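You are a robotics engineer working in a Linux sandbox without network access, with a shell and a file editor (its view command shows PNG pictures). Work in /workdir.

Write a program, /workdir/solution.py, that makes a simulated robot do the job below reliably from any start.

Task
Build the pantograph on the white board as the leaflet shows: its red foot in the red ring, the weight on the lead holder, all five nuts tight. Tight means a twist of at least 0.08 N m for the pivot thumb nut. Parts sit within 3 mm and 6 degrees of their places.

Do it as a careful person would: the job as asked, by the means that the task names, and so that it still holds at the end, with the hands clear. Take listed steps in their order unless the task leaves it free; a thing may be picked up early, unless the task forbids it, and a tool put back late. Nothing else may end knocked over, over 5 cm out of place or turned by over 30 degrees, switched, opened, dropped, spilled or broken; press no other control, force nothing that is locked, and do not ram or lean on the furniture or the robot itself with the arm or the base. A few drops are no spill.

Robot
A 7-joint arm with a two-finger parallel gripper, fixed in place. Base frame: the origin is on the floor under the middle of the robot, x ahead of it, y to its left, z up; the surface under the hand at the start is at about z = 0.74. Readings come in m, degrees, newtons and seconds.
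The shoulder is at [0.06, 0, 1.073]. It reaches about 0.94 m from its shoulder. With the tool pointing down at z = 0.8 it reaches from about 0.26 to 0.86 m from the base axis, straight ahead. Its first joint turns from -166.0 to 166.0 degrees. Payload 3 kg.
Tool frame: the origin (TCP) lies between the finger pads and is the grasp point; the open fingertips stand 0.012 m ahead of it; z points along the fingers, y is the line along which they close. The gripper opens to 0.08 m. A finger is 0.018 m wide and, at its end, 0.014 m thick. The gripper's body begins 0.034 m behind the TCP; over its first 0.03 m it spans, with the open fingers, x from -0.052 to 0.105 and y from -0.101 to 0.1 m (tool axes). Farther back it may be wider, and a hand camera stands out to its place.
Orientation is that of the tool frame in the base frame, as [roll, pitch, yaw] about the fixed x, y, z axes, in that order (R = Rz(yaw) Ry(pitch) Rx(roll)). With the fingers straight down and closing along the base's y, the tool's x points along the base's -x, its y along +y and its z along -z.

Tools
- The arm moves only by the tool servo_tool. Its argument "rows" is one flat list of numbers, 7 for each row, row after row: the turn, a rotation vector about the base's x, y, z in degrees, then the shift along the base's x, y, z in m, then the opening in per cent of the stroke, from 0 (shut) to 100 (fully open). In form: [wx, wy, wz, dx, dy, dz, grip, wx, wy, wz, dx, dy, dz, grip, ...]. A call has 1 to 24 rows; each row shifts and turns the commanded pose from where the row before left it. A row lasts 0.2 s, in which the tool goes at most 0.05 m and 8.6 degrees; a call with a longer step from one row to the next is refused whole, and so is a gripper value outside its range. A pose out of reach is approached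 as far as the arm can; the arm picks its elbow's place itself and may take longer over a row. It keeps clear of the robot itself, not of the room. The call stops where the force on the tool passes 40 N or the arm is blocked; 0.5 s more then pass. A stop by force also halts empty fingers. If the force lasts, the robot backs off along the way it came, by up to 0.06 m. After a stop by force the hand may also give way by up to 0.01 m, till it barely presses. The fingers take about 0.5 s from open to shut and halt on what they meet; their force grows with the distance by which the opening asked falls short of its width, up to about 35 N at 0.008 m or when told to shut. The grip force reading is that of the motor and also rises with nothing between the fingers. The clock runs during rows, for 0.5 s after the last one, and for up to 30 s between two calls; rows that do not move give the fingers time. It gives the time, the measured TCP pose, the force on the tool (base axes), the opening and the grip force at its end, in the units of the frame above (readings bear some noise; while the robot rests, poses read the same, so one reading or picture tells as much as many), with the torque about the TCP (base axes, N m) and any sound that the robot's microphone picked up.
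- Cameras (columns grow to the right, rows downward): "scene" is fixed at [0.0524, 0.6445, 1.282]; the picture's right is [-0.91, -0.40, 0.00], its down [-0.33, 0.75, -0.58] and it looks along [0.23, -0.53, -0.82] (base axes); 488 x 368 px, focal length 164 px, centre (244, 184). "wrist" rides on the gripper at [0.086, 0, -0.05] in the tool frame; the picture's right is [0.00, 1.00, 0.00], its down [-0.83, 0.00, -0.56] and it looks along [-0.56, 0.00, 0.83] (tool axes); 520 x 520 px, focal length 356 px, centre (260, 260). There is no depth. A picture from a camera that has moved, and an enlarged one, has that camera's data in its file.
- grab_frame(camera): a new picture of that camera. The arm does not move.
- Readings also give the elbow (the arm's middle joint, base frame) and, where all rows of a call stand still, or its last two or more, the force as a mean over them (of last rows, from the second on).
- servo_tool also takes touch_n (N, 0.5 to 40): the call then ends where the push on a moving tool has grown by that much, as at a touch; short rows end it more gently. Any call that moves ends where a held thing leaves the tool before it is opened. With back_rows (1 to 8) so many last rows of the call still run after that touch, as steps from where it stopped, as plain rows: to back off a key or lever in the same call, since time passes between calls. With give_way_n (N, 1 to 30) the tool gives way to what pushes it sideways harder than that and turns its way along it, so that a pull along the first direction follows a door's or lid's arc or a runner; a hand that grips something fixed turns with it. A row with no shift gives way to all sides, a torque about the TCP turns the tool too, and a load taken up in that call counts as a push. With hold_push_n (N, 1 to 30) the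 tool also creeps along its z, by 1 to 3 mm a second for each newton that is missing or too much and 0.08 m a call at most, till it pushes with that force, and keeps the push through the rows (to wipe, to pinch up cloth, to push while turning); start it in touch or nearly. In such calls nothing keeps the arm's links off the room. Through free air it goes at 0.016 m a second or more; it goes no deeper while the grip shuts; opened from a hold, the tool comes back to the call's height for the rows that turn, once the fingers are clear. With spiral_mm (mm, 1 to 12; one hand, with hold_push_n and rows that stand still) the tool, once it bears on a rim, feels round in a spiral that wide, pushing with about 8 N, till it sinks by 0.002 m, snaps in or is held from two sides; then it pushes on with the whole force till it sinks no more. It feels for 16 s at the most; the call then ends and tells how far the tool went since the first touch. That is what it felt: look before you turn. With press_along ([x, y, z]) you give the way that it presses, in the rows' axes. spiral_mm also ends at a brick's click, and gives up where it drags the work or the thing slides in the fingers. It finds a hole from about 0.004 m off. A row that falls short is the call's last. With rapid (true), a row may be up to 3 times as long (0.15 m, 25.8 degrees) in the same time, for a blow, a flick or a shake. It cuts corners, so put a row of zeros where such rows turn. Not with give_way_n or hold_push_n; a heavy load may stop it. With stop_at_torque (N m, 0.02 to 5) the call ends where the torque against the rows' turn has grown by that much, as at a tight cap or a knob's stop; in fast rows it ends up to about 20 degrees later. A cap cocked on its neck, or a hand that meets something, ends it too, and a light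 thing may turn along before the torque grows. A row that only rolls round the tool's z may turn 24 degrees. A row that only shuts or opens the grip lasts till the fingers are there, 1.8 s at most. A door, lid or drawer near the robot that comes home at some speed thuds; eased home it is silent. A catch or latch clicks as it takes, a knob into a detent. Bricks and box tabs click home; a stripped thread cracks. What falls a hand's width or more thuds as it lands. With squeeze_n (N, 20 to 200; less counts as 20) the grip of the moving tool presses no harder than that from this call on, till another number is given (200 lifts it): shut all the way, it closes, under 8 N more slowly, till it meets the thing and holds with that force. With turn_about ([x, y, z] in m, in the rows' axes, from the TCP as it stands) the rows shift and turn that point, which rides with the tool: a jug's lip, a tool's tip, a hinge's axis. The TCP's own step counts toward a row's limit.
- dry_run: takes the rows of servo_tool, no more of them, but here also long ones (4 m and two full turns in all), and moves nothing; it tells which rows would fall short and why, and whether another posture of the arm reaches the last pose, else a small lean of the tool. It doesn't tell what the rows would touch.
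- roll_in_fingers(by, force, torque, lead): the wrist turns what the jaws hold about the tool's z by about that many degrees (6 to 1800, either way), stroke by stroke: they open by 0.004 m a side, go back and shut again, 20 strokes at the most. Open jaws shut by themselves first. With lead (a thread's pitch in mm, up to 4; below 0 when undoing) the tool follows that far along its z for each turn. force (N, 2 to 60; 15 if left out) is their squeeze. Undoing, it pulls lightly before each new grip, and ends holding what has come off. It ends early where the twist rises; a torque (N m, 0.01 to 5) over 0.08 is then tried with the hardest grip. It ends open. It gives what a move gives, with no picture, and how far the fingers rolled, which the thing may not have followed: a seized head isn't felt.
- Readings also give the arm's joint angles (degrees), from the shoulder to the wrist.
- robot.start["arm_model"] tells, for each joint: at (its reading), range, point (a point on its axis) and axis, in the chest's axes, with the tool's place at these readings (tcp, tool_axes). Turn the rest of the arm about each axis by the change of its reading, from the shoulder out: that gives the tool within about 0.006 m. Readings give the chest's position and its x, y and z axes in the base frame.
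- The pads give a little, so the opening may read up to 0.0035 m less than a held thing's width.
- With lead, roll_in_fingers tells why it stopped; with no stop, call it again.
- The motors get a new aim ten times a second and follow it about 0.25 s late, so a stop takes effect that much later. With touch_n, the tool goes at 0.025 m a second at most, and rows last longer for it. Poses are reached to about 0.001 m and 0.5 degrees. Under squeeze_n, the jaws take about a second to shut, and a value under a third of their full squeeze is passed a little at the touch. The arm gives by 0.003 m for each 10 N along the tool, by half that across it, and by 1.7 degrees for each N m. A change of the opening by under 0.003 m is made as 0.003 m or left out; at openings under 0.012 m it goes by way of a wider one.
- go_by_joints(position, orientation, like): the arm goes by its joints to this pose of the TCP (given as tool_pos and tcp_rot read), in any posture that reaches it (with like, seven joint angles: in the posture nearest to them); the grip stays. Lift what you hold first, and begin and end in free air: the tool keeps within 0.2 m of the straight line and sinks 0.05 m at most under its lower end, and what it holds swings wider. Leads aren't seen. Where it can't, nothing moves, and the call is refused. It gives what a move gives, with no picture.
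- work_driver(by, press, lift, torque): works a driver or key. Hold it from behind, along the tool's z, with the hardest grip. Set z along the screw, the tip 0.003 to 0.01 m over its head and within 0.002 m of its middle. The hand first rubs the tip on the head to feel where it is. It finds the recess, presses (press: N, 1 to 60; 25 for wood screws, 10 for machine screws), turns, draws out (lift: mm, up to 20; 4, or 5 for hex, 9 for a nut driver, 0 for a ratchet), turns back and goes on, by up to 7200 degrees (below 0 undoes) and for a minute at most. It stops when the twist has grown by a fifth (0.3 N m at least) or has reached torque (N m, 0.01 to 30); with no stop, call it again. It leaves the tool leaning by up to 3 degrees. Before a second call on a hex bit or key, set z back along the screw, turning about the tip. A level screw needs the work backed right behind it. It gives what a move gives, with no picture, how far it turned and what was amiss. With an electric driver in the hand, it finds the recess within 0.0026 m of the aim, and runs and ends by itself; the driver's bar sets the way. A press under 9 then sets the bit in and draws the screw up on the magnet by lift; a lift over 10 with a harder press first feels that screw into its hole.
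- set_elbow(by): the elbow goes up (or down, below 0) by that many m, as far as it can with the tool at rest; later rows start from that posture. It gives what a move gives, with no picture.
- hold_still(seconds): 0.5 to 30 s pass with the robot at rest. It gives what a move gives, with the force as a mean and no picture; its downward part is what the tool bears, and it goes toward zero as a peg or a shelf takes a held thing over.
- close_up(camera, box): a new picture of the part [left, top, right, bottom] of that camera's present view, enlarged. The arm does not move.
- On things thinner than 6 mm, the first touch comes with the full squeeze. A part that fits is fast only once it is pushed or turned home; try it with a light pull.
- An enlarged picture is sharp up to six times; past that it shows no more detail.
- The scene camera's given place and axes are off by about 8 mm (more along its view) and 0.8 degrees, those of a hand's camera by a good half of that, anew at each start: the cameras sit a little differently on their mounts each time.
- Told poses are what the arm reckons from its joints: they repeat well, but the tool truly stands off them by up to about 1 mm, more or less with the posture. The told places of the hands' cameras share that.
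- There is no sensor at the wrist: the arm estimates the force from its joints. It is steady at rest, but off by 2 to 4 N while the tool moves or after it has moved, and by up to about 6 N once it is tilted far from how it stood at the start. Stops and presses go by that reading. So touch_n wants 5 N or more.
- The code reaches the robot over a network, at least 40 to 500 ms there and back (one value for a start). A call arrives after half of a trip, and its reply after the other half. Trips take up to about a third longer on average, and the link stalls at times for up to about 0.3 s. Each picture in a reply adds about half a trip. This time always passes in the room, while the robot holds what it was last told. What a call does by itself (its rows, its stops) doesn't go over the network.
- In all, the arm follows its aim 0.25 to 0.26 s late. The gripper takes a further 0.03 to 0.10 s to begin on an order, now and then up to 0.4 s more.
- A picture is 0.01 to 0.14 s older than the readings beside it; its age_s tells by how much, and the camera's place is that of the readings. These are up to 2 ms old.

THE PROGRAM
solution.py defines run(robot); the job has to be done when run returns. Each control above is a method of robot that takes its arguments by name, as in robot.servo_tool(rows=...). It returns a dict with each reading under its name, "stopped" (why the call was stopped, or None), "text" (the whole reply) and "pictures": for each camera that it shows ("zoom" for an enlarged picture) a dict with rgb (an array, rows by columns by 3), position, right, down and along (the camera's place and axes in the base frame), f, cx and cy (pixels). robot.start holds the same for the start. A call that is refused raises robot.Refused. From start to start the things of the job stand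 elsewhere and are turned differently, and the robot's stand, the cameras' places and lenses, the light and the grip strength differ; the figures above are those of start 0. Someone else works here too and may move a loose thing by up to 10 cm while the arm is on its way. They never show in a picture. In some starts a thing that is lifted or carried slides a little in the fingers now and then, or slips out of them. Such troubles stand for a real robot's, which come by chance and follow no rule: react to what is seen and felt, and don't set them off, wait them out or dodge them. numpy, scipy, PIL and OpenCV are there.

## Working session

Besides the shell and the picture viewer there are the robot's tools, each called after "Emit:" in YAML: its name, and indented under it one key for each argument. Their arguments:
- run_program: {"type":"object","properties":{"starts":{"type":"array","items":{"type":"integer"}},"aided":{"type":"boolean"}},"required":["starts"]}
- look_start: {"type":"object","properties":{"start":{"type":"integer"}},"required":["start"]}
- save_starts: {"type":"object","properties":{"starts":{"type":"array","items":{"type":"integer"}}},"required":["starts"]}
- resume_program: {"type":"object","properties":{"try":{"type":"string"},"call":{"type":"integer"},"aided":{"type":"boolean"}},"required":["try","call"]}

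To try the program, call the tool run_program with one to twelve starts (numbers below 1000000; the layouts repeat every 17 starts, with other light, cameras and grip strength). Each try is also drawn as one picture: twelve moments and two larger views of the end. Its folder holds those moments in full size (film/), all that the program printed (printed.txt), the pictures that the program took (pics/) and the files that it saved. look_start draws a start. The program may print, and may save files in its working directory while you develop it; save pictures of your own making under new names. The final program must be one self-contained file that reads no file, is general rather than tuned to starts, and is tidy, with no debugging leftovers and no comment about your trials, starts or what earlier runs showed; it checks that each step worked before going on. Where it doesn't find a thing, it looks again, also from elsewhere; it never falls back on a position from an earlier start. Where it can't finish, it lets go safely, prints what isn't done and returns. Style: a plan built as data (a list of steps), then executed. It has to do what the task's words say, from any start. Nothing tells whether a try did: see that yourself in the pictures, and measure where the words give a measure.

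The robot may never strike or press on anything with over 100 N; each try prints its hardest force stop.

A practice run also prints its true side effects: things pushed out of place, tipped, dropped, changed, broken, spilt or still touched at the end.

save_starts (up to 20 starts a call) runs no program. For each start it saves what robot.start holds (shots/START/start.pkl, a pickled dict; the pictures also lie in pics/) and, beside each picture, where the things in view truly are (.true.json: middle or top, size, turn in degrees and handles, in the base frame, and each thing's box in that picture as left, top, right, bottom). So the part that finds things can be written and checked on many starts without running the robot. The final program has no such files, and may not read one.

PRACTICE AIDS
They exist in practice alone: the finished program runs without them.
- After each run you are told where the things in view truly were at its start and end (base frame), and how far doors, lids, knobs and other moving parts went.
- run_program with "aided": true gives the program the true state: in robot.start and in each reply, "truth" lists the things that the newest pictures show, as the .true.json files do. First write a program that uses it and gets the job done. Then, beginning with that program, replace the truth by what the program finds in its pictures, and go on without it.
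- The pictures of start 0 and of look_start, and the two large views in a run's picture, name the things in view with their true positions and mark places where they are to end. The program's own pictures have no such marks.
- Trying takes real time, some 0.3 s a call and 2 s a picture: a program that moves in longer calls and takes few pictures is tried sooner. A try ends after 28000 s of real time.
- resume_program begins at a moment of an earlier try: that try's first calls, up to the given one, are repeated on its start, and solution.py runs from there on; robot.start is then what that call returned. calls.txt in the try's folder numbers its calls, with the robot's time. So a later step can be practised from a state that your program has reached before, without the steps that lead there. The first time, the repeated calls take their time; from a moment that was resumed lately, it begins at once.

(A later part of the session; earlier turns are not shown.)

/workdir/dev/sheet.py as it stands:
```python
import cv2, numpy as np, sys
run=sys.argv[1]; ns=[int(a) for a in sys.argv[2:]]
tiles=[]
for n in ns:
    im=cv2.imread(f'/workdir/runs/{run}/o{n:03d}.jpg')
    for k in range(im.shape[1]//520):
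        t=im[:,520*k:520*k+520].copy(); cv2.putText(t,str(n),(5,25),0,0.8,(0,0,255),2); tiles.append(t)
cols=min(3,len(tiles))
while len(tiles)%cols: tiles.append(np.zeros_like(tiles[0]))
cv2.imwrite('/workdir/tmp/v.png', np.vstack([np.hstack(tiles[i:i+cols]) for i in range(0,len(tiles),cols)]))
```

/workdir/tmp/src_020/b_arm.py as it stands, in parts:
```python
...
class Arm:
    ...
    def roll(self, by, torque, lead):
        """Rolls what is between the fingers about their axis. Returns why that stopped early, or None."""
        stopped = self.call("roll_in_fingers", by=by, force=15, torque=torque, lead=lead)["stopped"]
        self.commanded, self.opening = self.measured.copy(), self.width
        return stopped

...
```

```bash
cd /workdir
grep -v '^   #' runs/025_start40/trace.txt | cut -c1-165 | sed -n '14,75p'
```

```text
007 seated long pale bar fit 0.77 at [-155.8  -75.     8.7] yaw 49.78 tilt 0.0 d [-0.31  0.13  0.74] [-0.02 -0.02  0.01] ERR [-0.7 -0.6  0.1] yaw -0.34 tilt 0
STEP nut tight on the post
008 inspect nut fit 0.88 at [ 279.3 -190.9   -7.8] yaw 0.00 tilt 180.0 ERR [-0.6 -0.2 -0.9] tilt 180 turn -28.0
009 before grasp nut fit 0.94 at [ 278.9 -191.5   -7.5] yaw 0.00 tilt 179.9 d [-0.41  0.63 -0.3 ] [-0.08 -0.05 -0.  ] ERR [-1.  -0.9 -0.6] tilt 180 turn -28.0
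010 in hand nut fit 0.79 at [ 277.6 -190.4   11.1] yaw -105.03 tilt 179.3 d [-0.36  0.65 -0.67] [ 0.11  0.62 -0.  ] ERR [-0.9  0.2 -0.1] tilt 180 turn -29.0
011 inspect nut fit 0.85 at [-259.5   47.7    2.1] yaw 0.00 tilt 180.0 ERR [-0.  -0.9 -0. ] tilt 180 turn 132.0
012 before grasp nut fit 0.92 at [-258.6   48.1    2.1] yaw -0.00 tilt 179.9 d [ 0.85 -0.45  0.01] [-0.04 -0.09  0.  ] ERR [ 0.8 -0.4 -0. ] tilt 180 turn 132.0
013 in hand nut fit 0.83 at [-259.1   47.6   20.5] yaw 60.17 tilt 179.1 d [-0.01  0.55 -0.29] [-0.04  0.86  0.  ] ERR [ 1.  -0.2 -0.6] tilt 180 turn 130.0
014 inspect nut fit 0.88 at [-256.6   69.3    1.1] yaw 0.00 tilt 180.0 ERR [-0.6  0.2 -1.1] tilt 180 turn -7.0
015 before grasp nut fit 0.88 at [-256.3   68.4    1.4] yaw 0.00 tilt 180.0 d [ 0.28  0.81 -0.32] [ 0.02  0.03 -0.  ] ERR [-0.4 -0.7 -0.7] tilt 180 turn -7.0
016 in hand nut fit 0.84 at [-257.    68.2   19.3] yaw -59.96 tilt 177.8 d [-0.35  0.55 -0.19] [-0.09 -2.22 -0.  ] ERR [-0.4 -0.   0.2] tilt 180 turn -6.0
017 inspect nut fit 0.85 at [-281.    29.     2.5] yaw 0.00 tilt 180.0 ERR [ 0.3 -0.4  0.3] tilt 180 turn 117.0
018 before grasp nut fit 0.97 at [-281.    29.1    2.4] yaw -0.00 tilt 179.9 d [ 0.03 -0.13  0.05] [-0.06 -0.07  0.  ] ERR [ 0.3 -0.3  0.3] tilt 180 turn 117.0
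019 in hand nut fit 0.92 at [-281.1   29.9   19.9] yaw 60.32 tilt 179.2 d [0.04 0.5  0.09] [ 0.12 -0.76  0.  ] ERR [ 0.8 -0.3 -0.3] tilt 180 turn 117.0
020 inspect nut fit 0.88 at [-288.    29.8    2.1] yaw 0.00 tilt 180.0 ERR [-0.3 -0.3 -0. ] tilt 180 turn -16.0
021 before grasp nut fit 0.97 at [-286.9   29.9    2.2] yaw 0.00 tilt 179.9 d [ 1.07 -0.07 -0.09] [-0.08  0.01 -0.  ] ERR [ 0.8 -0.3  0.1] tilt 180 turn -16.0
022 in hand nut fit 0.89 at [-287.3   29.8   20.8] yaw 60.27 tilt 179.3 d [0.13 0.57 0.03] [ 0.09  0.72 -0.  ] ERR [ 0.4 -0.2 -0.4] tilt 180 turn -16.0
023 inspect nut fit 0.86 at [-289.    18.5    2.1] yaw 0.00 tilt 180.0 ERR [-0.7  0.3 -0.1] tilt 180 turn -140.0
024 before grasp nut fit 0.95 at [-287.8   18.4    2.1] yaw -0.00 tilt 179.9 d [ 1.23  0.04 -0.05] [-0.   -0.09  0.  ] ERR [ 0.5  0.3 -0. ] tilt 180 turn -140.0
025 in hand nut fit 0.92 at [-287.5   18.4   20.9] yaw 44.90 tilt 179.4 d [-0.29  0.48 -0.59] [ 0.32 -0.25 -0.  ] ERR [ 0.1 -0.5 -0.2] tilt 180 turn -140.0
TROUBLE the nut cannot be taken as it lies
STEP nut tight on the post
026 inspect nut fit 0.85 at [-297.8   11.1    1.6] yaw 0.00 tilt 180.0 ERR [-0.3  0.8 -0.5] tilt 180 turn 106.0
027 before grasp nut fit 0.91 at [-296.7   11.     1.9] yaw 0.00 tilt 180.0 d [ 1.1   0.14 -0.32] [ 0. -0. -0.] ERR [ 0.8  0.6 -0.2] tilt 180 turn 106.0
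028 in hand nut fit 0.92 at [-296.4   10.4   20.6] yaw 45.25 tilt 179.3 d [ 0.02  0.47 -0.5 ] [ 0.25 -0.61  0.  ] ERR [ 0.3 -0.7  0.5] tilt 180 turn 107.0
029 inspect nut fit 0.92 at [-302.9   13.5    2.1] yaw 0.00 tilt 180.0 ERR [-0.4 -0.3 -0.1] tilt 180 turn 40.0
030 before grasp nut fit 0.88 at [-301.8   13.9    2. ] yaw -0.00 tilt 179.9 d [ 1.09 -0.34  0.03] [ 0.04 -0.09  0.  ] ERR [ 0.7  0.  -0.1] tilt 180 turn 40.0
031 in hand nut fit 0.87 at [-302.1   13.8   19.4] yaw 45.08 tilt 179.0 d [-0.54  0.48 -0.7 ] [ 0.02  1.13 -0.  ] ERR [ 0.5  0.  -0.7] tilt 180 turn 40.0
032 inspect nut fit 0.89 at [-286.8    7.     1.7] yaw 0.00 tilt 180.0 ERR [ 0.1  0.2 -0.4] tilt 180 turn -92.0
033 before grasp nut fit 0.92 at [-285.9    6.9    1.8] yaw 0.00 tilt 179.9 d [ 0.98  0.06 -0.08] [-0.08 -0.02 -0.  ] ERR [ 1.1  0.1 -0.3] tilt 180 turn -92.0
034 in hand nut fit 0.89 at [-286.1    6.9   20.8] yaw 45.28 tilt 179.7 d [-0.34  0.61 -0.07] [-0.17  0.03 -0.  ] ERR [0.8 0.1 0.7] tilt 180 turn -92.0
035 inspect nut fit 0.88 at [-287.1   20.7    2.2] yaw 0.00 tilt 180.0 ERR [-0.9  0.5  0.1] tilt 180 turn 152.0
036 before grasp nut fit 0.94 at [-286.1   20.4    2.2] yaw -0.00 tilt 179.9 d [ 1.03  0.3  -0.04] [ 0.04 -0.09  0.  ] ERR [0.1 0.2 0.1] tilt 180 turn 152.0
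TROUBLE the nut is not in the fingers
STEP nut tight on the post
037 inspect nut fit 0.87 at [-286.6   19.9    1.7] yaw 0.00 tilt 180.0 ERR [-0.3 -0.4 -0.4] tilt 180 turn 148.0
038 before grasp nut fit 0.90 at [-285.6   19.9    1.8] yaw 0.00 tilt 179.9 d [ 0.98 -0.05 -0.02] [-0.05 -0.08 -0.  ] ERR [ 0.7 -0.3 -0.4] tilt 180 turn 148.0
039 in hand nut fit 0.91 at [-286.3   20.    19.7] yaw 29.91 tilt 179.0 d [-0.48  0.54 -0.42] [ 0.09 -0.97  0.  ] ERR [-0.2 -0.3 -0.4] tilt 180 turn 146.0
040 inspect nut fit 0.87 at [-286.9   29.3    2.2] yaw 0.00 tilt 180.0 ERR [ 0.1 -0.1  0.1] tilt 180 turn 43.0
041 before grasp nut fit 0.96 at [-286.7   29.2    2.3] yaw -0.00 tilt 179.9 d [ 0.14  0.09 -0.16] [-0.06 -0.03  0.  ] ERR [ 0.2 -0.2  0.2] tilt 180 turn 43.0
042 in hand nut fit 0.93 at [-287.2   29.1   19.9] yaw 59.62 tilt 179.4 d [-0.16  0.53  0.17] [-0.02 -0.51 -0.  ] ERR [ 0.4  0.3 -0.2] tilt 180 turn 42.0
043 inspect nut fit 0.90 at [-287.5   19.4    2.2] yaw 0.00 tilt 180.0 ERR [-0.6 -0.1  0.1] tilt 180 turn -91.0
044 before grasp nut fit 0.90 at [-286.4   18.9    2.1] yaw 0.00 tilt 179.9 d [1.05 0.55 0.07] [-0.05 -0.07 -0.  ] ERR [ 0.5 -0.7 -0. ] tilt 180 turn -91.0
045 in hand nut fit 0.90 at [-286.8   19.    20.7] yaw 30.12 tilt 179.0 d [ 0.34  0.45 -0.35] [-0.13  1.05  0.  ] ERR [ 0.3 -0.5  0.6] tilt 180 turn -90.0
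046 inspect nut fit 0.88 at [-298.4    9.7    2.1] yaw 0.00 tilt 180.0 ERR [-0.1  0.1 -0. ] tilt 180 turn 178.0
047 before grasp nut fit 0.96 at [-297.2    9.5    2.2] yaw -0.00 tilt 179.9 d [ 1.18  0.2  -0.04] [-0.07 -0.    0.  ] ERR [ 1.  -0.1  0. ] tilt 180 turn 178.0
048 in hand nut fit 0.91 at [-297.6    9.7   20.2] yaw 45.14 tilt 179.5 d [ 0.43  0.58 -0.03] [-0.2   0.33  0.  ] ERR [ 0.  -0.7  0.1] tilt 180 turn 178.0
049 inspect nut fit 0.89 at [-303.4   15.1    2. ] yaw 0.00 tilt 180.0 ERR [-0.2 -0.8 -0.1] tilt 180 turn 106.0
050 before grasp nut fit 0.92 at [-302.3   15.6    2. ] yaw -0.00 tilt 180.0 d [ 1.08 -0.49  0.04] [-0.01  0.    0.  ] ERR [ 0.9 -0.3 -0.1] tilt 180 turn 106.0
051 in hand nut fit 0.83 at [-302.3   15.9   20.8] yaw 60.17 tilt 178.7 d [ 0.07  0.57 -0.33] [-0.06  1.16  0.  ] ERR [ 1.   0.1 -0.3] tilt 180 turn 106.0
052 inspect nut fit 0.89 at [-288.2   11.4    1.8] yaw 0.00 tilt 180.0 ERR [ 0.2  0.3 -0.3] tilt 180 turn -28.0
053 before grasp nut fit 0.89 at [-287.1   11.1    2. ] yaw -0.00 tilt 179.9 d [ 1.06  0.31 -0.22] [-0.   -0.08  0.  ] ERR [ 1.2  0.  -0.1] tilt 180 turn -28.0
054 in hand nut fit 0.92 at [-287.6   10.9   19.8] yaw 45.11 tilt 179.6 d [-0.1   0.49 -0.45] [ 0.27 -0.12 -0.  ] ERR [ 0.6 -0.2  0.6] tilt 180 turn -28.0
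TROUBLE the nut cannot be taken as it lies
STEP nut tight on the post
registered [-0.19  0.29 -0.  ]
055 review long pale bar fit 0.84 at [-155.1  -74.9    8. ] yaw 49.89 tilt 0.0 d [0.03 0.42 0.06] [-0.02 -0.02  0.12] ERR [-0.4 -0.  -0.6] yaw -0.19 tilt 0
aside [0.66]
056 inspect nut fit 0.85 at [-287.5   19.     2. ] yaw 0.00 tilt 180.0 ERR [-0.1  0.2 -0.2] tilt 180 turn -140.0
057 before grasp nut fit 0.93 at [-286.5   18.9    1.9] yaw -0.00 tilt 179.9 d [0.95 0.1  0.04] [ 0.06 -0.08  0.  ] ERR [ 0.9  0.1 -0.2] tilt 180 turn -140.0
058 in hand nut fit 0.88 at [-286.4   18.3   20.5] yaw 45.17 tilt 178.8 d [ 0.19  0.48 -0.28] [-0.01  1.13 -0.  ] ERR [0.4 0.3 0.3] tilt 180 turn -140.0
059 inspect nut fit 0.86 at [-288.    11.7    1.9] yaw 0.00 tilt 180.0 ERR [-0.6  0.  -0.2] tilt 180 turn 103.0
```

```bash
cd /workdir && awk '/^008 /{p=1} /^017 /{p=0} p' runs/025_start40/trace.txt | grep 'touch_n\|in hand\|inspect' | cut -c1-130; awk '/^036 /{p=1} /^037 /{p=0} p' runs/025_start40/trace.txt | cut -c1-200;  grep -B3 -A12 'STEP nut' runs/025_start44/trace.txt | grep -c . ; grep 'inspect nut' runs/025_start{44,46,50,41,37,38}/trace.txt | cut -c10-150
```

```text
008 inspect nut fit 0.88 at [ 279.3 -190.9   -7.8] yaw 0.00 tilt 180.0 ERR [-0.6 -0.2 -0.9] tilt 180 turn -28.0
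   # 72 149.7 servo_tool {'rows': 5, 'touch_n': 8} [ 279.2 -191.8   -3.2] h75.0 l20.1 F [1.8, -2.3, 1.1] T [0.32, 0.14, 0.06] w 0.
010 in hand nut fit 0.79 at [ 277.6 -190.4   11.1] yaw -105.03 tilt 179.3 d [-0.36  0.65 -0.67] [ 0.11  0.62 -0.  ] ERR [-0.9  0.2
   # 80 165.3 servo_tool {'rows': 7, 'touch_n': 6} [-268.7   33.5    8.5] h-118.1 l36.1 F [2.6, -1.1, 1.9] T [0.25, 0.09, 0.21] w 
011 inspect nut fit 0.85 at [-259.5   47.7    2.1] yaw 0.00 tilt 180.0 ERR [-0.  -0.9 -0. ] tilt 180 turn 132.0
   # 95 194.7 servo_tool {'rows': 5, 'touch_n': 8} [-259.2   48.3    6.5] h-120.0 l32.1 F [3.2, 0.0, 2.2] T [0.3, 0.27, 0.09] w 0.
013 in hand nut fit 0.83 at [-259.1   47.6   20.5] yaw 60.17 tilt 179.1 d [-0.01  0.55 -0.29] [-0.04  0.86  0.  ] ERR [ 1.  -0.2 -
   # 100 205.5 servo_tool {'rows': 6, 'touch_n': 6} [-252.    53.8   11.2] h-254.3 l12.1 F [0.1, -1.2, 0.7] T [0.13, -0.08, -0.05]
014 inspect nut fit 0.88 at [-256.6   69.3    1.1] yaw 0.00 tilt 180.0 ERR [-0.6  0.2 -1.1] tilt 180 turn -7.0
   # 115 233.3 servo_tool {'rows': 5, 'touch_n': 8} [-256.    68.6    5.2] h-240.1 l11.8 F [1.1, -0.4, 1.8] T [0.04, 0.02, -0.03] 
016 in hand nut fit 0.84 at [-257.    68.2   19.3] yaw -59.96 tilt 177.8 d [-0.35  0.55 -0.19] [-0.09 -2.22 -0.  ] ERR [-0.4 -0.  
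   # 120 243.8 servo_tool {'rows': 6, 'touch_n': 6} [-288.7   13.2    9.7] h-115.9 l36.1 F [1.3, 0.1, -0.1] T [0.29, 0.07, 0.07] w
036 before grasp nut fit 0.94 at [-286.1   20.4    2.2] yaw -0.00 tilt 179.9 d [ 1.03  0.3  -0.04] [ 0.04 -0.09  0.  ] ERR [0.1 0.2 0.1] tilt 180 turn 152.0
   # 248 531.5 servo_tool {'rows': 3} [-287.3   20.5   30.7] h-149.9 l41.7 F [2.5, 2.0, 2.5] T [0.16, 0.29, 0.0] w 0.0366 0.1 q 70 3 -43 
   # 249 532.4 servo_tool {'rows': 1} [-286.2   21.    19.6] h-150.0 l41.8 F [2.7, 0.4, 1.7] T [0.29, 0.15, 0.17] w 0.0366 0.0 q 70 2 -42 
   # 250 534.2 servo_tool {'rows': 5, 'touch_n': 8} [-286.5   21.     6.2] h-150.0 l41.8 F [2.5, 2.4, 2.1] T [0.03, 0.16, 0.0] w 0.0366 0.1 q 70 2 -41 
   # 251 535.4 servo_tool {'rows': 1, 'squeeze_n': 200} [-286.4   20.9    6.3] h-150.0 l41.8 F [2.5, 2.3, 2.2] T [0.04, 0.14, 0.01] w 0.0221 39.5 q 70 2 -41 
   # 252 536.8 servo_tool {'rows': 3} [-286.7   20.6   24.6] h-150.0 l41.7 F [1.1, 1.8, 2.9] T [0.21, 0.21, -0.02] w 0.0 30.8 q 70 3 -42 stopped in row 3: the held thing left the tool; the commanded p
TROUBLE the nut is not in the fingers
STEP nut tight on the post
   # 253 537.9 servo_tool {'rows': 1} [-286.6   20.5   24.4] h-150.0 l41.7 F [0.9, 1.9, 2.9] T [0.19, 0.21, -0.03] w 0.02 0.1 q 70 3 -42 
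   # 254 540.5 servo_tool {'rows': 9} [-286.3   21.   109.6] h-150.0 l41.7 F [0.8, 0.0, 1.5] T [0.35, 0.03, 0.14] w 0.02 0.1 q 69 5 -49 
   # 255 541.8 servo_tool {'rows': 1} [-286.7   20.6  110.3] h-150.0 l41.7 F [1.4, 1.1, 1.2] T [0.28, 0.02, 0.06] w 0.0798 0.1 q 69 5 -49 
   # 256 543.2 servo_tool {'rows': 3} [-318.3    9.2   95.2] h-160.3 l30.1 F [1.5, 1.7, -0.2] T [0.15, 0.04, 0.03] w 0.0798 0.0 q 66 9 -50 
   # 258 547.8 servo_tool {'rows': 15} [-285.8   18.    73.1] h-250.8 l0.2 F [0.2, -1.5, 0.6] T [0.23, -0.03, -0.05] w 0.0798 0.0 q 58 6 3 
16
start44/trace.txt:008 inspect nut fit 0.73 at [ 374.  -168.    -7.1] yaw -5.13 tilt 90.6 ERR [-0.  -0.6  1.3] tilt 90 turn -50.0
start44/trace.txt:011 inspect nut fit 0.90 at [-271.1   32.4  -10. ] yaw 0.00 tilt 0.0 ERR [0.  0.2 0.5] tilt 0 turn 35.0
start46/trace.txt:010 inspect nut fit 0.77 at [ 278.4 -169.4   -8. ] yaw -0.19 tilt 90.6 ERR [-0.2 -0.3  0.5] tilt 90 turn -46.0
start46/trace.txt:013 inspect nut fit 0.89 at [400.6 -52.7 -10. ] yaw 0.00 tilt 0.0 ERR [0.2 0.9 0.5] tilt 0 turn -57.0
start50/trace.txt:008 inspect nut fit 0.74 at [ 258.5 -168.8   -8. ] yaw -5.64 tilt 90.7 ERR [ 0.5  0.  -0.6] tilt 90 turn 130.0
start50/trace.txt:011 inspect nut fit 0.92 at [ 402.3 -125.   -10. ] yaw 0.00 tilt 0.0 ERR [-0.1 -0.4 -0.5] tilt 0 turn 105.0
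start41/trace.txt:008 inspect nut fit 0.73 at [ 331.7 -166.9  -13. ] yaw 0.11 tilt 48.5 ERR [-0.5 -0.8 -0.2] tilt 47 turn -167.0
start41/trace.txt:011 inspect nut fit 0.80 at [ 392.5 -120.8  -10. ] yaw 0.00 tilt 0.0 ERR [-0.4 -1.2 -0.2] tilt 0 turn 104.0
start37/trace.txt:008 inspect nut fit 0.68 at [ 376.1 -168.6  -11. ] yaw 0.40 tilt 46.2 ERR [ 0.2 -1.7  1.8] tilt 51 turn 15.0
start37/trace.txt:011 inspect nut fit 0.76 at [ 394.8 -130.1  -10. ] yaw 0.00 tilt 0.0 ERR [-0.4 -0.6 -0.4] tilt 0 turn -23.0
start37/trace.txt:040 inspect nut fit 0.80 at [-273.3   31.7  -10. ] yaw 0.00 tilt 0.0 ERR [ 0.5  0.  -0.4] tilt 0 turn -91.0
start37/trace.txt:069 inspect nut fit 0.76 at [ 395.4 -129.7  -10. ] yaw 0.00 tilt 0.0 ERR [-0.1 -0.8 -0.4] tilt 0 turn -114.0
start38/trace.txt:008 inspect nut fit 0.81 at [ 343.5 -174.   -16.9] yaw -0.63 tilt 19.5 ERR [0.4 0.6 0.9] tilt 21 turn 147.0
start38/trace.txt:011 inspect nut fit 0.82 at [-255.1   59.4  -10. ] yaw 0.00 tilt 0.0 ERR [0.3 0.6 1.1] tilt 0 turn -142.0
```

```bash
cd /workdir && grep "squeeze_n': 200" runs/025_start40/trace.txt | grep -o ' l[0-9]*' | sort | uniq -c | tr '\n' ' '; grep 'left the tool' runs/025_start40/trace.txt | cut -c1-120; grep -B2 -A1 'not seen in the fingers' runs/025_start40/trace.txt | cut -c1-180; grep -c 'in hand' runs/020_start40/trace.txt; grep -v '^   #' runs/025_start46/trace.txt | cut -c1-165 | sed -n '6,12p'
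```

```text
      1  l0       4  l12       1  l19       7  l31       6  l32       9  l41      16  l42    # 252 536.8 servo_tool {'rows': 3} [-286.7   20.6   24.6] h-150.0 l41.7 F [1.1, 1.8, 2.9] T [0.21, 0.21, -0.02] w 0.0
   # 666 1408.9 servo_tool {'rows': 9} [-283.2   36.1   28.1] h-120.0 l42.3 F [1.5, 1.2, 0.6] T [0.17, -0.14, -0.09] w 0
   # 664 1407.2 servo_tool {'rows': 3} [-282.4   35.7   25.1] h-120.1 l42.2 F [1.8, -1.2, 1.5] T [0.29, -0.05, 0.1] w 0.0238 0.4 q 80 -15 -45 
099 in hand nut fit 0.19 at [-279.4   44.2   20.7] yaw 59.84 tilt 154.3 d [ 5.75 -1.43 -1.44] [  0.   -25.67   0.  ] ERR [ 2.5  6.1 19.1] tilt 180 turn 140.0
TROUBLE the nut is not seen in the fingers
STEP nut tight on the post
16
001 inspect long pale bar fit 0.76 at [-250.5 -119.6   -1.9] yaw 89.80 tilt 0.6 ERR [-0.  -0.3 -0. ] yaw -0.15 tilt 0
002 before grasp long pale bar fit 0.33 at [-252.1 -122.6   -1.9] yaw 89.80 tilt 0.6 d [-3.02  1.54 -0.01] [ 0.01  0.01 -0.  ] ERR [-0.8 27.1 -0.1] yaw -0.15 tilt 0
TROUBLE the long pale bar is no longer where it was
STEP long pale bar on the post
003 inspect long pale bar fit 0.78 at [-250.8 -150.    -2.2] yaw 90.04 tilt 0.6 ERR [-0.1 -0.3 -0.2] yaw 0.09 tilt 0
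004 before grasp long pale bar fit 0.88 at [-250.7 -150.    -2.2] yaw 90.08 tilt 0.6 d [-0.03 -0.05 -0.01] [-0.   -0.    0.03] ERR [-0.1 -0.4 -0.2] yaw 0.13 tilt 0
005 in hand long pale bar fit 0.95 at [-250.  -149.2   16.8] yaw 90.23 tilt 0.6 d [ 0.81 -0.18  0.91] [-0.01 -0.08  0.22] ERR [0.3 0.4 1. ] yaw 0.28 tilt 0
```

```bash
cd /workdir && grep -B5 -A4 '^099 in hand' runs/025_start40/trace.txt | cut -c1-230; grep -B12 '^099 in hand' runs/025_start40/trace.txt | grep 'before grasp' | cut -c1-200; python3 dev/sheet.py 025_start40 96 98 99
```

```text
   # 660 1402.0 servo_tool {'rows': 3} [-283.1   36.2   31.8] h-120.0 l41.6 F [-0.5, -1.0, 0.4] T [0.33, -0.26, 0.05] w 0.0372 0.1 q 80 -15 -47 
   # 661 1402.9 servo_tool {'rows': 1} [-282.2   35.4   20.5] h-120.2 l41.8 F [2.9, 0.4, 0.7] T [0.17, 0.09, 0.16] w 0.0372 0.2 q 80 -15 -45 
   # 662 1404.7 servo_tool {'rows': 5, 'touch_n': 8} [-282.9   36.2    7.3] h-120.1 l41.8 F [1.9, -1.1, 3.3] T [0.37, 0.14, 0.16] w 0.0372 0.0 q 80 -15 -43 
   # 663 1405.9 servo_tool {'rows': 1, 'squeeze_n': 200} [-283.    36.     7.5] h-120.1 l42.2 F [3.6, 1.6, 2.8] T [0.16, 0.18, 0.09] w 0.0225 40.2 q 80 -15 -43 
   # 664 1407.2 servo_tool {'rows': 3} [-282.4   35.7   25.1] h-120.1 l42.2 F [1.8, -1.2, 1.5] T [0.29, -0.05, 0.1] w 0.0238 0.4 q 80 -15 -45 
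099 in hand nut fit 0.19 at [-279.4   44.2   20.7] yaw 59.84 tilt 154.3 d [ 5.75 -1.43 -1.44] [  0.   -25.67   0.  ] ERR [ 2.5  6.1 19.1] tilt 180 turn 140.0
TROUBLE the nut is not seen in the fingers
STEP nut tight on the post
   # 666 1408.9 servo_tool {'rows': 9} [-283.2   36.1   28.1] h-120.0 l42.3 F [1.5, 1.2, 0.6] T [0.17, -0.14, -0.09] w 0.0 29.8 q 80 -15 -46 stopped in row 1: the held thing left the tool; the commanded pose is now the measured on
TROUBLE the nut is not in the fingers
098 before grasp nut fit 0.92 at [-282.4   35.4    2.2] yaw 0.00 tilt 179.9 d [ 0.49 -0.32 -0.11] [-0.1   0.01 -0.  ] ERR [ 0.8 -0.3  0.1] tilt 180 turn 143.0
```

View /workdir/tmp/v.png

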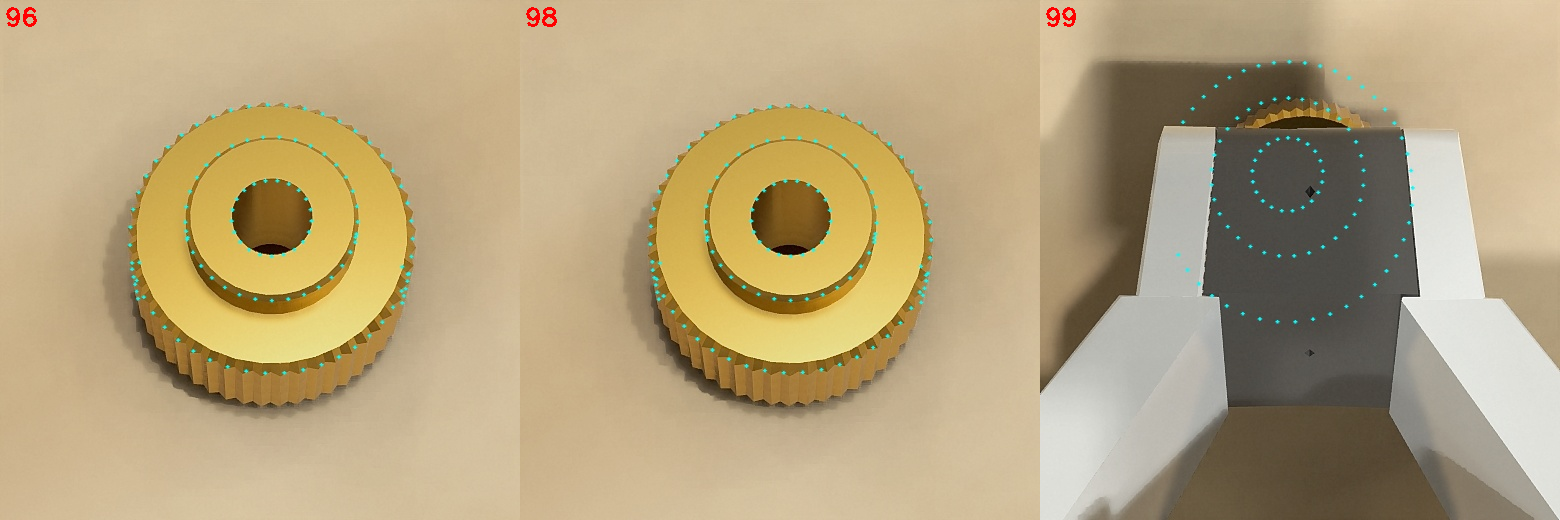

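```bash
cd /workdir && ls && wc -l dev/src/*.py
```

```text
data
dev
pics
runs
shots
solution.py
start0
tmp
   128 dev/src/a_head.py
   253 dev/src/b_arm.py
   189 dev/src/c_board.py
   169 dev/src/d_shapes.py
   203 dev/src/e_fit.py
   109 dev/src/f_spot.py
   252 dev/src/g_bench.py
   135 dev/src/h_plan.py
   511 dev/src/i_work.py
   117 dev/src/j_run.py
  2066 total
```

```bash
cd /workdir && cat dev/src/a_head.py dev/src/b_arm.py
```

```text
"""Builds the pantograph kit on its drawing board, in the order of the leaflet.

Lengths are in mm and angles in degrees. Poses are 4 x 4 matrices in the kit frame: its origin is the
middle of the white board's top, x runs from the post to the lead and y towards the leaflet.
"""
from collections import Counter
from contextlib import suppress
from dataclasses import dataclass
from functools import cached_property, lru_cache

import cv2
import numpy as np
from scipy.optimize import least_squares
from scipy.spatial.transform import Rotation

# ---------------------------------------------------------------------------------------------
# The kit
# ---------------------------------------------------------------------------------------------

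TRAY_Z, TABLE_Z = -10.0, -19.0
BOARD_HALF, TRAY_HALF = (195.0, 131.0), (430.0, 165.0)
TABLE_IN_BASE = 740.0
PITCH = 120.0
POST, RING, LEAD = np.array([-155.0, -75.0]), np.array([0.0, -75.0]), np.array([155.0, -75.0])
APEX = RING + [0.0, np.sqrt((2 * PITCH) ** 2 - 155.0 ** 2)]
LEFT, RIGHT = (POST + APEX) / 2, (APEX + LEAD) / 2
OUTLINE_HALF = 14.0
UP = np.array([0.0, 0.0, 1.0])


class Trouble(Exception):
    """A step did not work out."""


class BadHold(Trouble):
    """The part in the fingers has to be put down and taken anew."""


class Disturbed(Trouble):
    """What was built before is no longer as it should be."""


# ---------------------------------------------------------------------------------------------
# Geometry
# ---------------------------------------------------------------------------------------------

def unit(v):
    v = np.asarray(v, float)
    return v / (np.linalg.norm(v, axis=-1, keepdims=True) + 1e-12)


def turn(vector):
    return Rotation.from_rotvec(np.asarray(vector, float), degrees=True).as_matrix()


def turn_of(matrix):
    return Rotation.from_matrix(matrix).as_rotvec(degrees=True)


def pose(position=(0, 0, 0), rotation=None):
    out = np.eye(4)
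    out[:3, 3] = position
    if rotation is not None:
        out[:3, :3] = rotation
    return out


def flat_pose(xy, z, yaw=0.0):
    return pose([xy[0], xy[1], z], turn([0, 0, yaw]))


def inverse(frame):
    return pose(-frame[:3, :3].T @ frame[:3, 3], frame[:3, :3].T)


def apply(frame, points):
    return np.asarray(points, float) @ frame[:3, :3].T + frame[:3, 3]


def shifted(frame, offset):
    return pose(frame[:3, 3] + offset, frame[:3, :3])


def raised(frame, height):
    return shifted(frame, height * UP)


def nudged(frame, change):
    """The frame shifted, and turned about its own origin."""
    return pose(frame[:3, 3] + change[:3, 3], change[:3, :3] @ frame[:3, :3])


def gap(start, end):
    return end[:3, 3] - start[:3, 3], turn_of(end[:3, :3] @ start[:3, :3].T)


def bearing(v):
    return float(np.degrees(np.arctan2(v[1], v[0])))


def towards(angle):
    return np.array([np.cos(np.radians(angle)), np.sin(np.radians(angle)), 0.0])


def wrap(angle, low=-180.0):
    return (angle - low) % 360.0 + low


def angle_between(a, b):
    return float(np.degrees(np.arccos(np.clip(unit(a) @ unit(b), -1, 1))))


def hand_rotation(heading, lean=0.0):
    """Fingers down, camera looking towards heading; a positive lean lifts the camera's side."""
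    return turn([0, 0, heading]) @ turn([0, lean, 0]) @ np.diag([-1.0, 1.0, -1.0])


def heading_of(frame):
    return bearing(frame[:3, 1]) - 90.0


def floor_at(points):
    """Height of the board, the tray or the table under these points."""
    x, y = np.abs(np.asarray(points)[..., 0]), np.abs(np.asarray(points)[..., 1])
    on_tray = np.where((x <= TRAY_HALF[0]) & (y <= TRAY_HALF[1]), TRAY_Z, TABLE_Z)
    return np.where((x <= BOARD_HALF[0]) & (y <= BOARD_HALF[1]), 0.0, on_tray)


# ---------------------------------------------------------------------------------------------
# The arm and its camera
# ---------------------------------------------------------------------------------------------

def camera_pose(picture):
    axes = np.array([picture["right"], picture["down"], picture["along"]]).T
    return pose(1000 * np.array(picture["position"]), Rotation.from_matrix(axes).as_matrix())


def tool_pose(reply):
    rotation = Rotation.from_euler("xyz", reply["tcp_rot"], degrees=True).as_matrix()
    return pose(1000 * np.array(reply["tool_pos"]), rotation)


class View:
    """A picture, with the poses of the camera and the tool that took it."""

    def __init__(self, picture, camera, tool):
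        self.rgb = np.asarray(picture["rgb"])
        self.focal = picture["f"]
        self.centre = np.array([picture["cx"], picture["cy"]]) - 0.5
        self.told = camera_pose(picture)
        self.camera, self.tool = camera, tool
        self.opening = 80.0
        self.blockers, self.fields, self.smoothed = [], {}, {}

    @cached_property
    def log(self):
        return np.log(self.rgb.astype(np.float32) + 12.0)

    def smooth(self, blur):
        blur = round(float(blur) * 2) / 2
        if blur not in self.smoothed:
            self.smoothed[blur] = cv2.GaussianBlur(colour_boost(self.log), (0, 0), blur)
        return self.smoothed[blur]

    @property
    def eye(self):
        return self.camera[:3, 3]

    def project(self, points):
        local = (np.asarray(points, float) - self.eye) @ self.camera[:3, :3]
        return local[..., :2] / np.maximum(local[..., 2:], 1.0) * self.focal + self.centre

    def inside(self, pixels, margin=2):
        size = np.array(self.rgb.shape[1::-1])
        return ((pixels >= margin) & (pixels <= size - 1 - margin)).all(-1)

    def behind_fingers(self, points):
        """Whether a finger lies on the line of sight to each point."""
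        back = inverse(self.tool)
        eye, rays = apply(back, self.eye), apply(back, points)
        rays = rays - eye + 1e-9
        half, hidden = self.opening / 2, False
        for side in (-1, 1):
            for inner, outer, wide, top, tip in FINGER_BOXES:
                a = (np.array([-wide - 1, side * (half + inner - 0.5), top]) - eye) / rays
                b = (np.array([wide + 1, side * (half + outer + 2), tip + 1]) - eye) / rays
                enter, leave = np.minimum(a, b).max(-1), np.maximum(a, b).min(-1)
                hidden = hidden | ((enter < leave) & (enter < 1))
        return hidden

    def behind_blockers(self, points):
        hidden = np.zeros(len(points), bool)
        for shape, place in self.blockers:
            back = inverse(place)
            hidden |= shape.hides(apply(back, self.eye), apply(back, points), -0.5)
        return hidden

    def sees(self, points, margin=2):
        points = np.asarray(points, float)
        shown = np.array(self.inside(self.project(points), margin))
        shown[shown] = ~self.behind_fingers(points[shown])
        return shown


def sample(image, pixels):
    grid = np.asarray(pixels, np.float32)
    flat = grid.reshape(grid.shape[0], -1, 2)
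    values = cv2.remap(image, flat[..., 0], flat[..., 1], cv2.INTER_LINEAR, borderMode=cv2.BORDER_REPLICATE)
    return values.reshape(grid.shape[:-1] + image.shape[2:])


# A finger as boxes: inner and outer face from the pad, half width, upper and lower end along the tool's z.
FINGER_BOXES = [(0.0, 14.0, 9.0, -10.0, 12.0), (5.0, 27.0, 11.0, -40.0, -6.0)]
FINGERTIP = 12.0
SHOULDER = np.array([60.0, 0.0, 1073.0])
FLANGE = np.array([0.0, 0.0, -210.0])
WRIST_RANGE = (270.0, 704.0)


class Arm:
    """Moves the tool in the kit frame and takes pictures with the hand camera."""

    def __init__(self, robot):
        self.robot = robot
        self.reply = robot.start
        self.measured = tool_pose(robot.start)
        self.bias = np.eye(4)
        self.commanded = self.measured.copy()
        self.opening = 1000 * robot.start["gripper_width"]
        picture = robot.start["pictures"]["wrist"]
        self.mount = inverse(self.measured) @ camera_pose(picture)
        self.lens = picture
        self.correction = np.eye(4)
        self.kit = pose([0, 0, TABLE_IN_BASE - TABLE_Z])

    @property
    def tool(self):
        return inverse(self.kit) @ self.measured

    @property
    def aim(self):
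        return inverse(self.kit) @ self.commanded

    @property
    def width(self):
        return 1000 * self.reply["gripper_width"]

    @property
    def camera_in_tool(self):
        return self.mount @ self.correction

    def outward(self, point):
        """The heading that points from the shoulder to this point."""
        return bearing(np.asarray(point)[:2] - apply(inverse(self.kit), SHOULDER)[:2])

    def wrist_turn(self, tool):
        """How far the hand is turned from pointing outward, within the range of the last joint."""
        return wrap(heading_of(tool) - self.outward(apply(tool, FLANGE)), -135.0)

    def reaches(self, tool, slack=0.0):
        along, flange = tool[:3, 2], apply(tool, FLANGE) - apply(inverse(self.kit), SHOULDER)
        wrist = np.linalg.norm(flange - 88 * unit(flange - (flange @ along) * along))
        return WRIST_RANGE[0] - slack < wrist < WRIST_RANGE[1] + slack

    def call(self, control, **arguments):
        self.reply = getattr(self.robot, control)(**arguments)
        self.measured = nudged(tool_pose(self.reply), self.bias)
        trace(control, arguments, self.reply)  #DBG
        return self.reply

    def between(self, start, end, step, step_turn=8.0):
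        """Poses from start to end, turning the way that the wrist's range allows."""
        wound = -self.reply["joint angles"][6]
        change = self.wrist_turn(end) - wound - wrap(self.wrist_turn(start) - wound)
        sweep = (wrap(self.outward(apply(end, FLANGE)) - self.outward(apply(start, FLANGE)))
                 + (wrap(change) if abs(wrap(change)) < 20 else change))
        rest = turn_of(turn([0, 0, -sweep]) @ end[:3, :3] @ start[:3, :3].T)
        shift = end[:3, 3] - start[:3, 3]
        count = int(max(1, np.ceil(np.linalg.norm(shift) / step),
                        np.ceil((abs(sweep) + np.linalg.norm(rest)) / step_turn)))
        return [pose(start[:3, 3] + s * shift, turn([0, 0, s * sweep]) @ turn(s * rest) @ start[:3, :3])
                for s in np.arange(1, count + 1) / count]

    def follow(self, poses, **options):
        """Runs through the poses, a row each. Returns why the robot stopped, or None."""
        for first in range(0, len(poses), 24):
            rows, way = [], [self.commanded] + [self.kit @ target for target in poses[first:first + 24]]
            for shift, twist in map(gap, way, way[1:]):
                rows += [*twist, *shift / 1000, min(100.0, self.opening / 0.8)]
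            stopped = self.call("servo_tool", rows=[float(v) for v in rows], **options)["stopped"]
            self.commanded = self.measured.copy() if stopped else way[-1]
            if stopped:
                return stopped
        self.settle(0.3)
        return None

    def settle(self, share):
        """Draws the reckoned command towards the measured pose, which scatters about the true command."""
        shift, twist = gap(self.commanded, self.measured)
        if np.linalg.norm(shift) > 4 or np.linalg.norm(twist) > 2:
            share = 1.0
        self.commanded = nudged(self.commanded, pose(share * shift, turn(share * twist)))

    def move(self, *targets, step=40.0, **options):
        poses, start = [], self.aim
        for target in targets:
            poses += self.between(start, target, step)
            start = target
        return self.follow(poses, **options)

    def grip(self, opening, **options):
        self.opening = opening
        self.follow([self.aim], **options)

    def wind(self, to, opening, push=0.0, step=22.0, **options):
        """Sets the fingers, sinks by the push and rolls about the vertical to this turn of the wrist."""
        start, self.opening = self.aim, opening
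        sweep = to - self.wrist_turn(start)
        return self.follow([start] + [nudged(start, pose(-push * UP, turn(angle * UP)))
                                      for angle in np.linspace(0, sweep, int(abs(sweep) / step) + 2)], **options)

    def unscrew(self, pitch):
        self.call("roll_in_fingers", by=-1800, force=15, torque=0.3, lead=-pitch)
        self.commanded, self.opening = self.measured.copy(), self.width

    @property
    def swivel(self):
        """How far the upper arm is rolled out of its usual posture."""
        return abs(self.reply["joint angles"][2])

    def lift_elbow(self):
        if self.swivel > 30:
            self.call("set_elbow", by=0.2)
            self.settle(0.3)

    def untwist(self):
        """Goes by the joints to the usual posture for the tool's present pose."""
        position = self.reply["tool_pos"]
        like = [bearing(1000 * np.array(position) - SHOULDER), 20, 0, 110, 0, 60, self.reply["joint angles"][6]]
        with suppress(self.robot.Refused):
            self.call("go_by_joints", position=position, orientation=self.reply["tcp_rot"], like=like)
            self.settle(1.0)

    def foresee(self, tool):
        """A stand-in view that tells what the camera would have in sight with the tool there."""
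        view = View(self.lens, tool @ self.camera_in_tool, tool)
        view.opening = self.width
        return view

    def view_of(self, picture):
        """The picture as a view. Its camera data tell the tool's pose best, so the readings are tied to them."""
        tool = camera_pose(picture) @ inverse(self.mount)
        shift, twist = gap(self.measured, tool)
        change = pose(shift, turn(twist))
        self.bias, self.commanded, self.measured = nudged(self.bias, change), nudged(self.commanded, change), tool
        told = inverse(self.kit) @ camera_pose(picture)
        view = View(picture, told @ self.correction, told @ inverse(self.mount))
        view.opening = self.width
        return view

    def photo(self, points=None, border=0.0):
        """A picture of the whole view, or one enlarged on these points and a border round them."""
        if points is not None:
            whole, points = self.foresee(self.tool), np.atleast_2d(points)
            pixels = whole.project(points)
            grow = border * whole.focal / ((points - whole.eye) @ whole.camera[:3, 2]).clip(30)[:, None]
            size = whole.rgb.shape[0]
            low, high = (pixels - 1.2 * grow).min(0).clip(0, size), (pixels + 1.2 * grow).max(0).clip(0, size)
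            side = int(max(size / 6 + 1, (high - low).max()))
            if side < 0.9 * size:
                left, top = (int(v) for v in ((low + high - side) / 2).clip(0, size - side))
                reply = self.robot.close_up(camera="wrist", box=[left, top, left + side, top + side])
                return self.view_of(reply["pictures"]["zoom"])
        return self.view_of(self.robot.grab_frame(camera="wrist")["pictures"]["wrist"])

    def looking(self, point, distance, heading, lean):
        """The tool pose whose camera has the point in mid-picture."""
        rotation = hand_rotation(heading, lean)
        return pose(np.asarray(point) - rotation @ apply(self.camera_in_tool, (0, 0, distance)), rotation)
```

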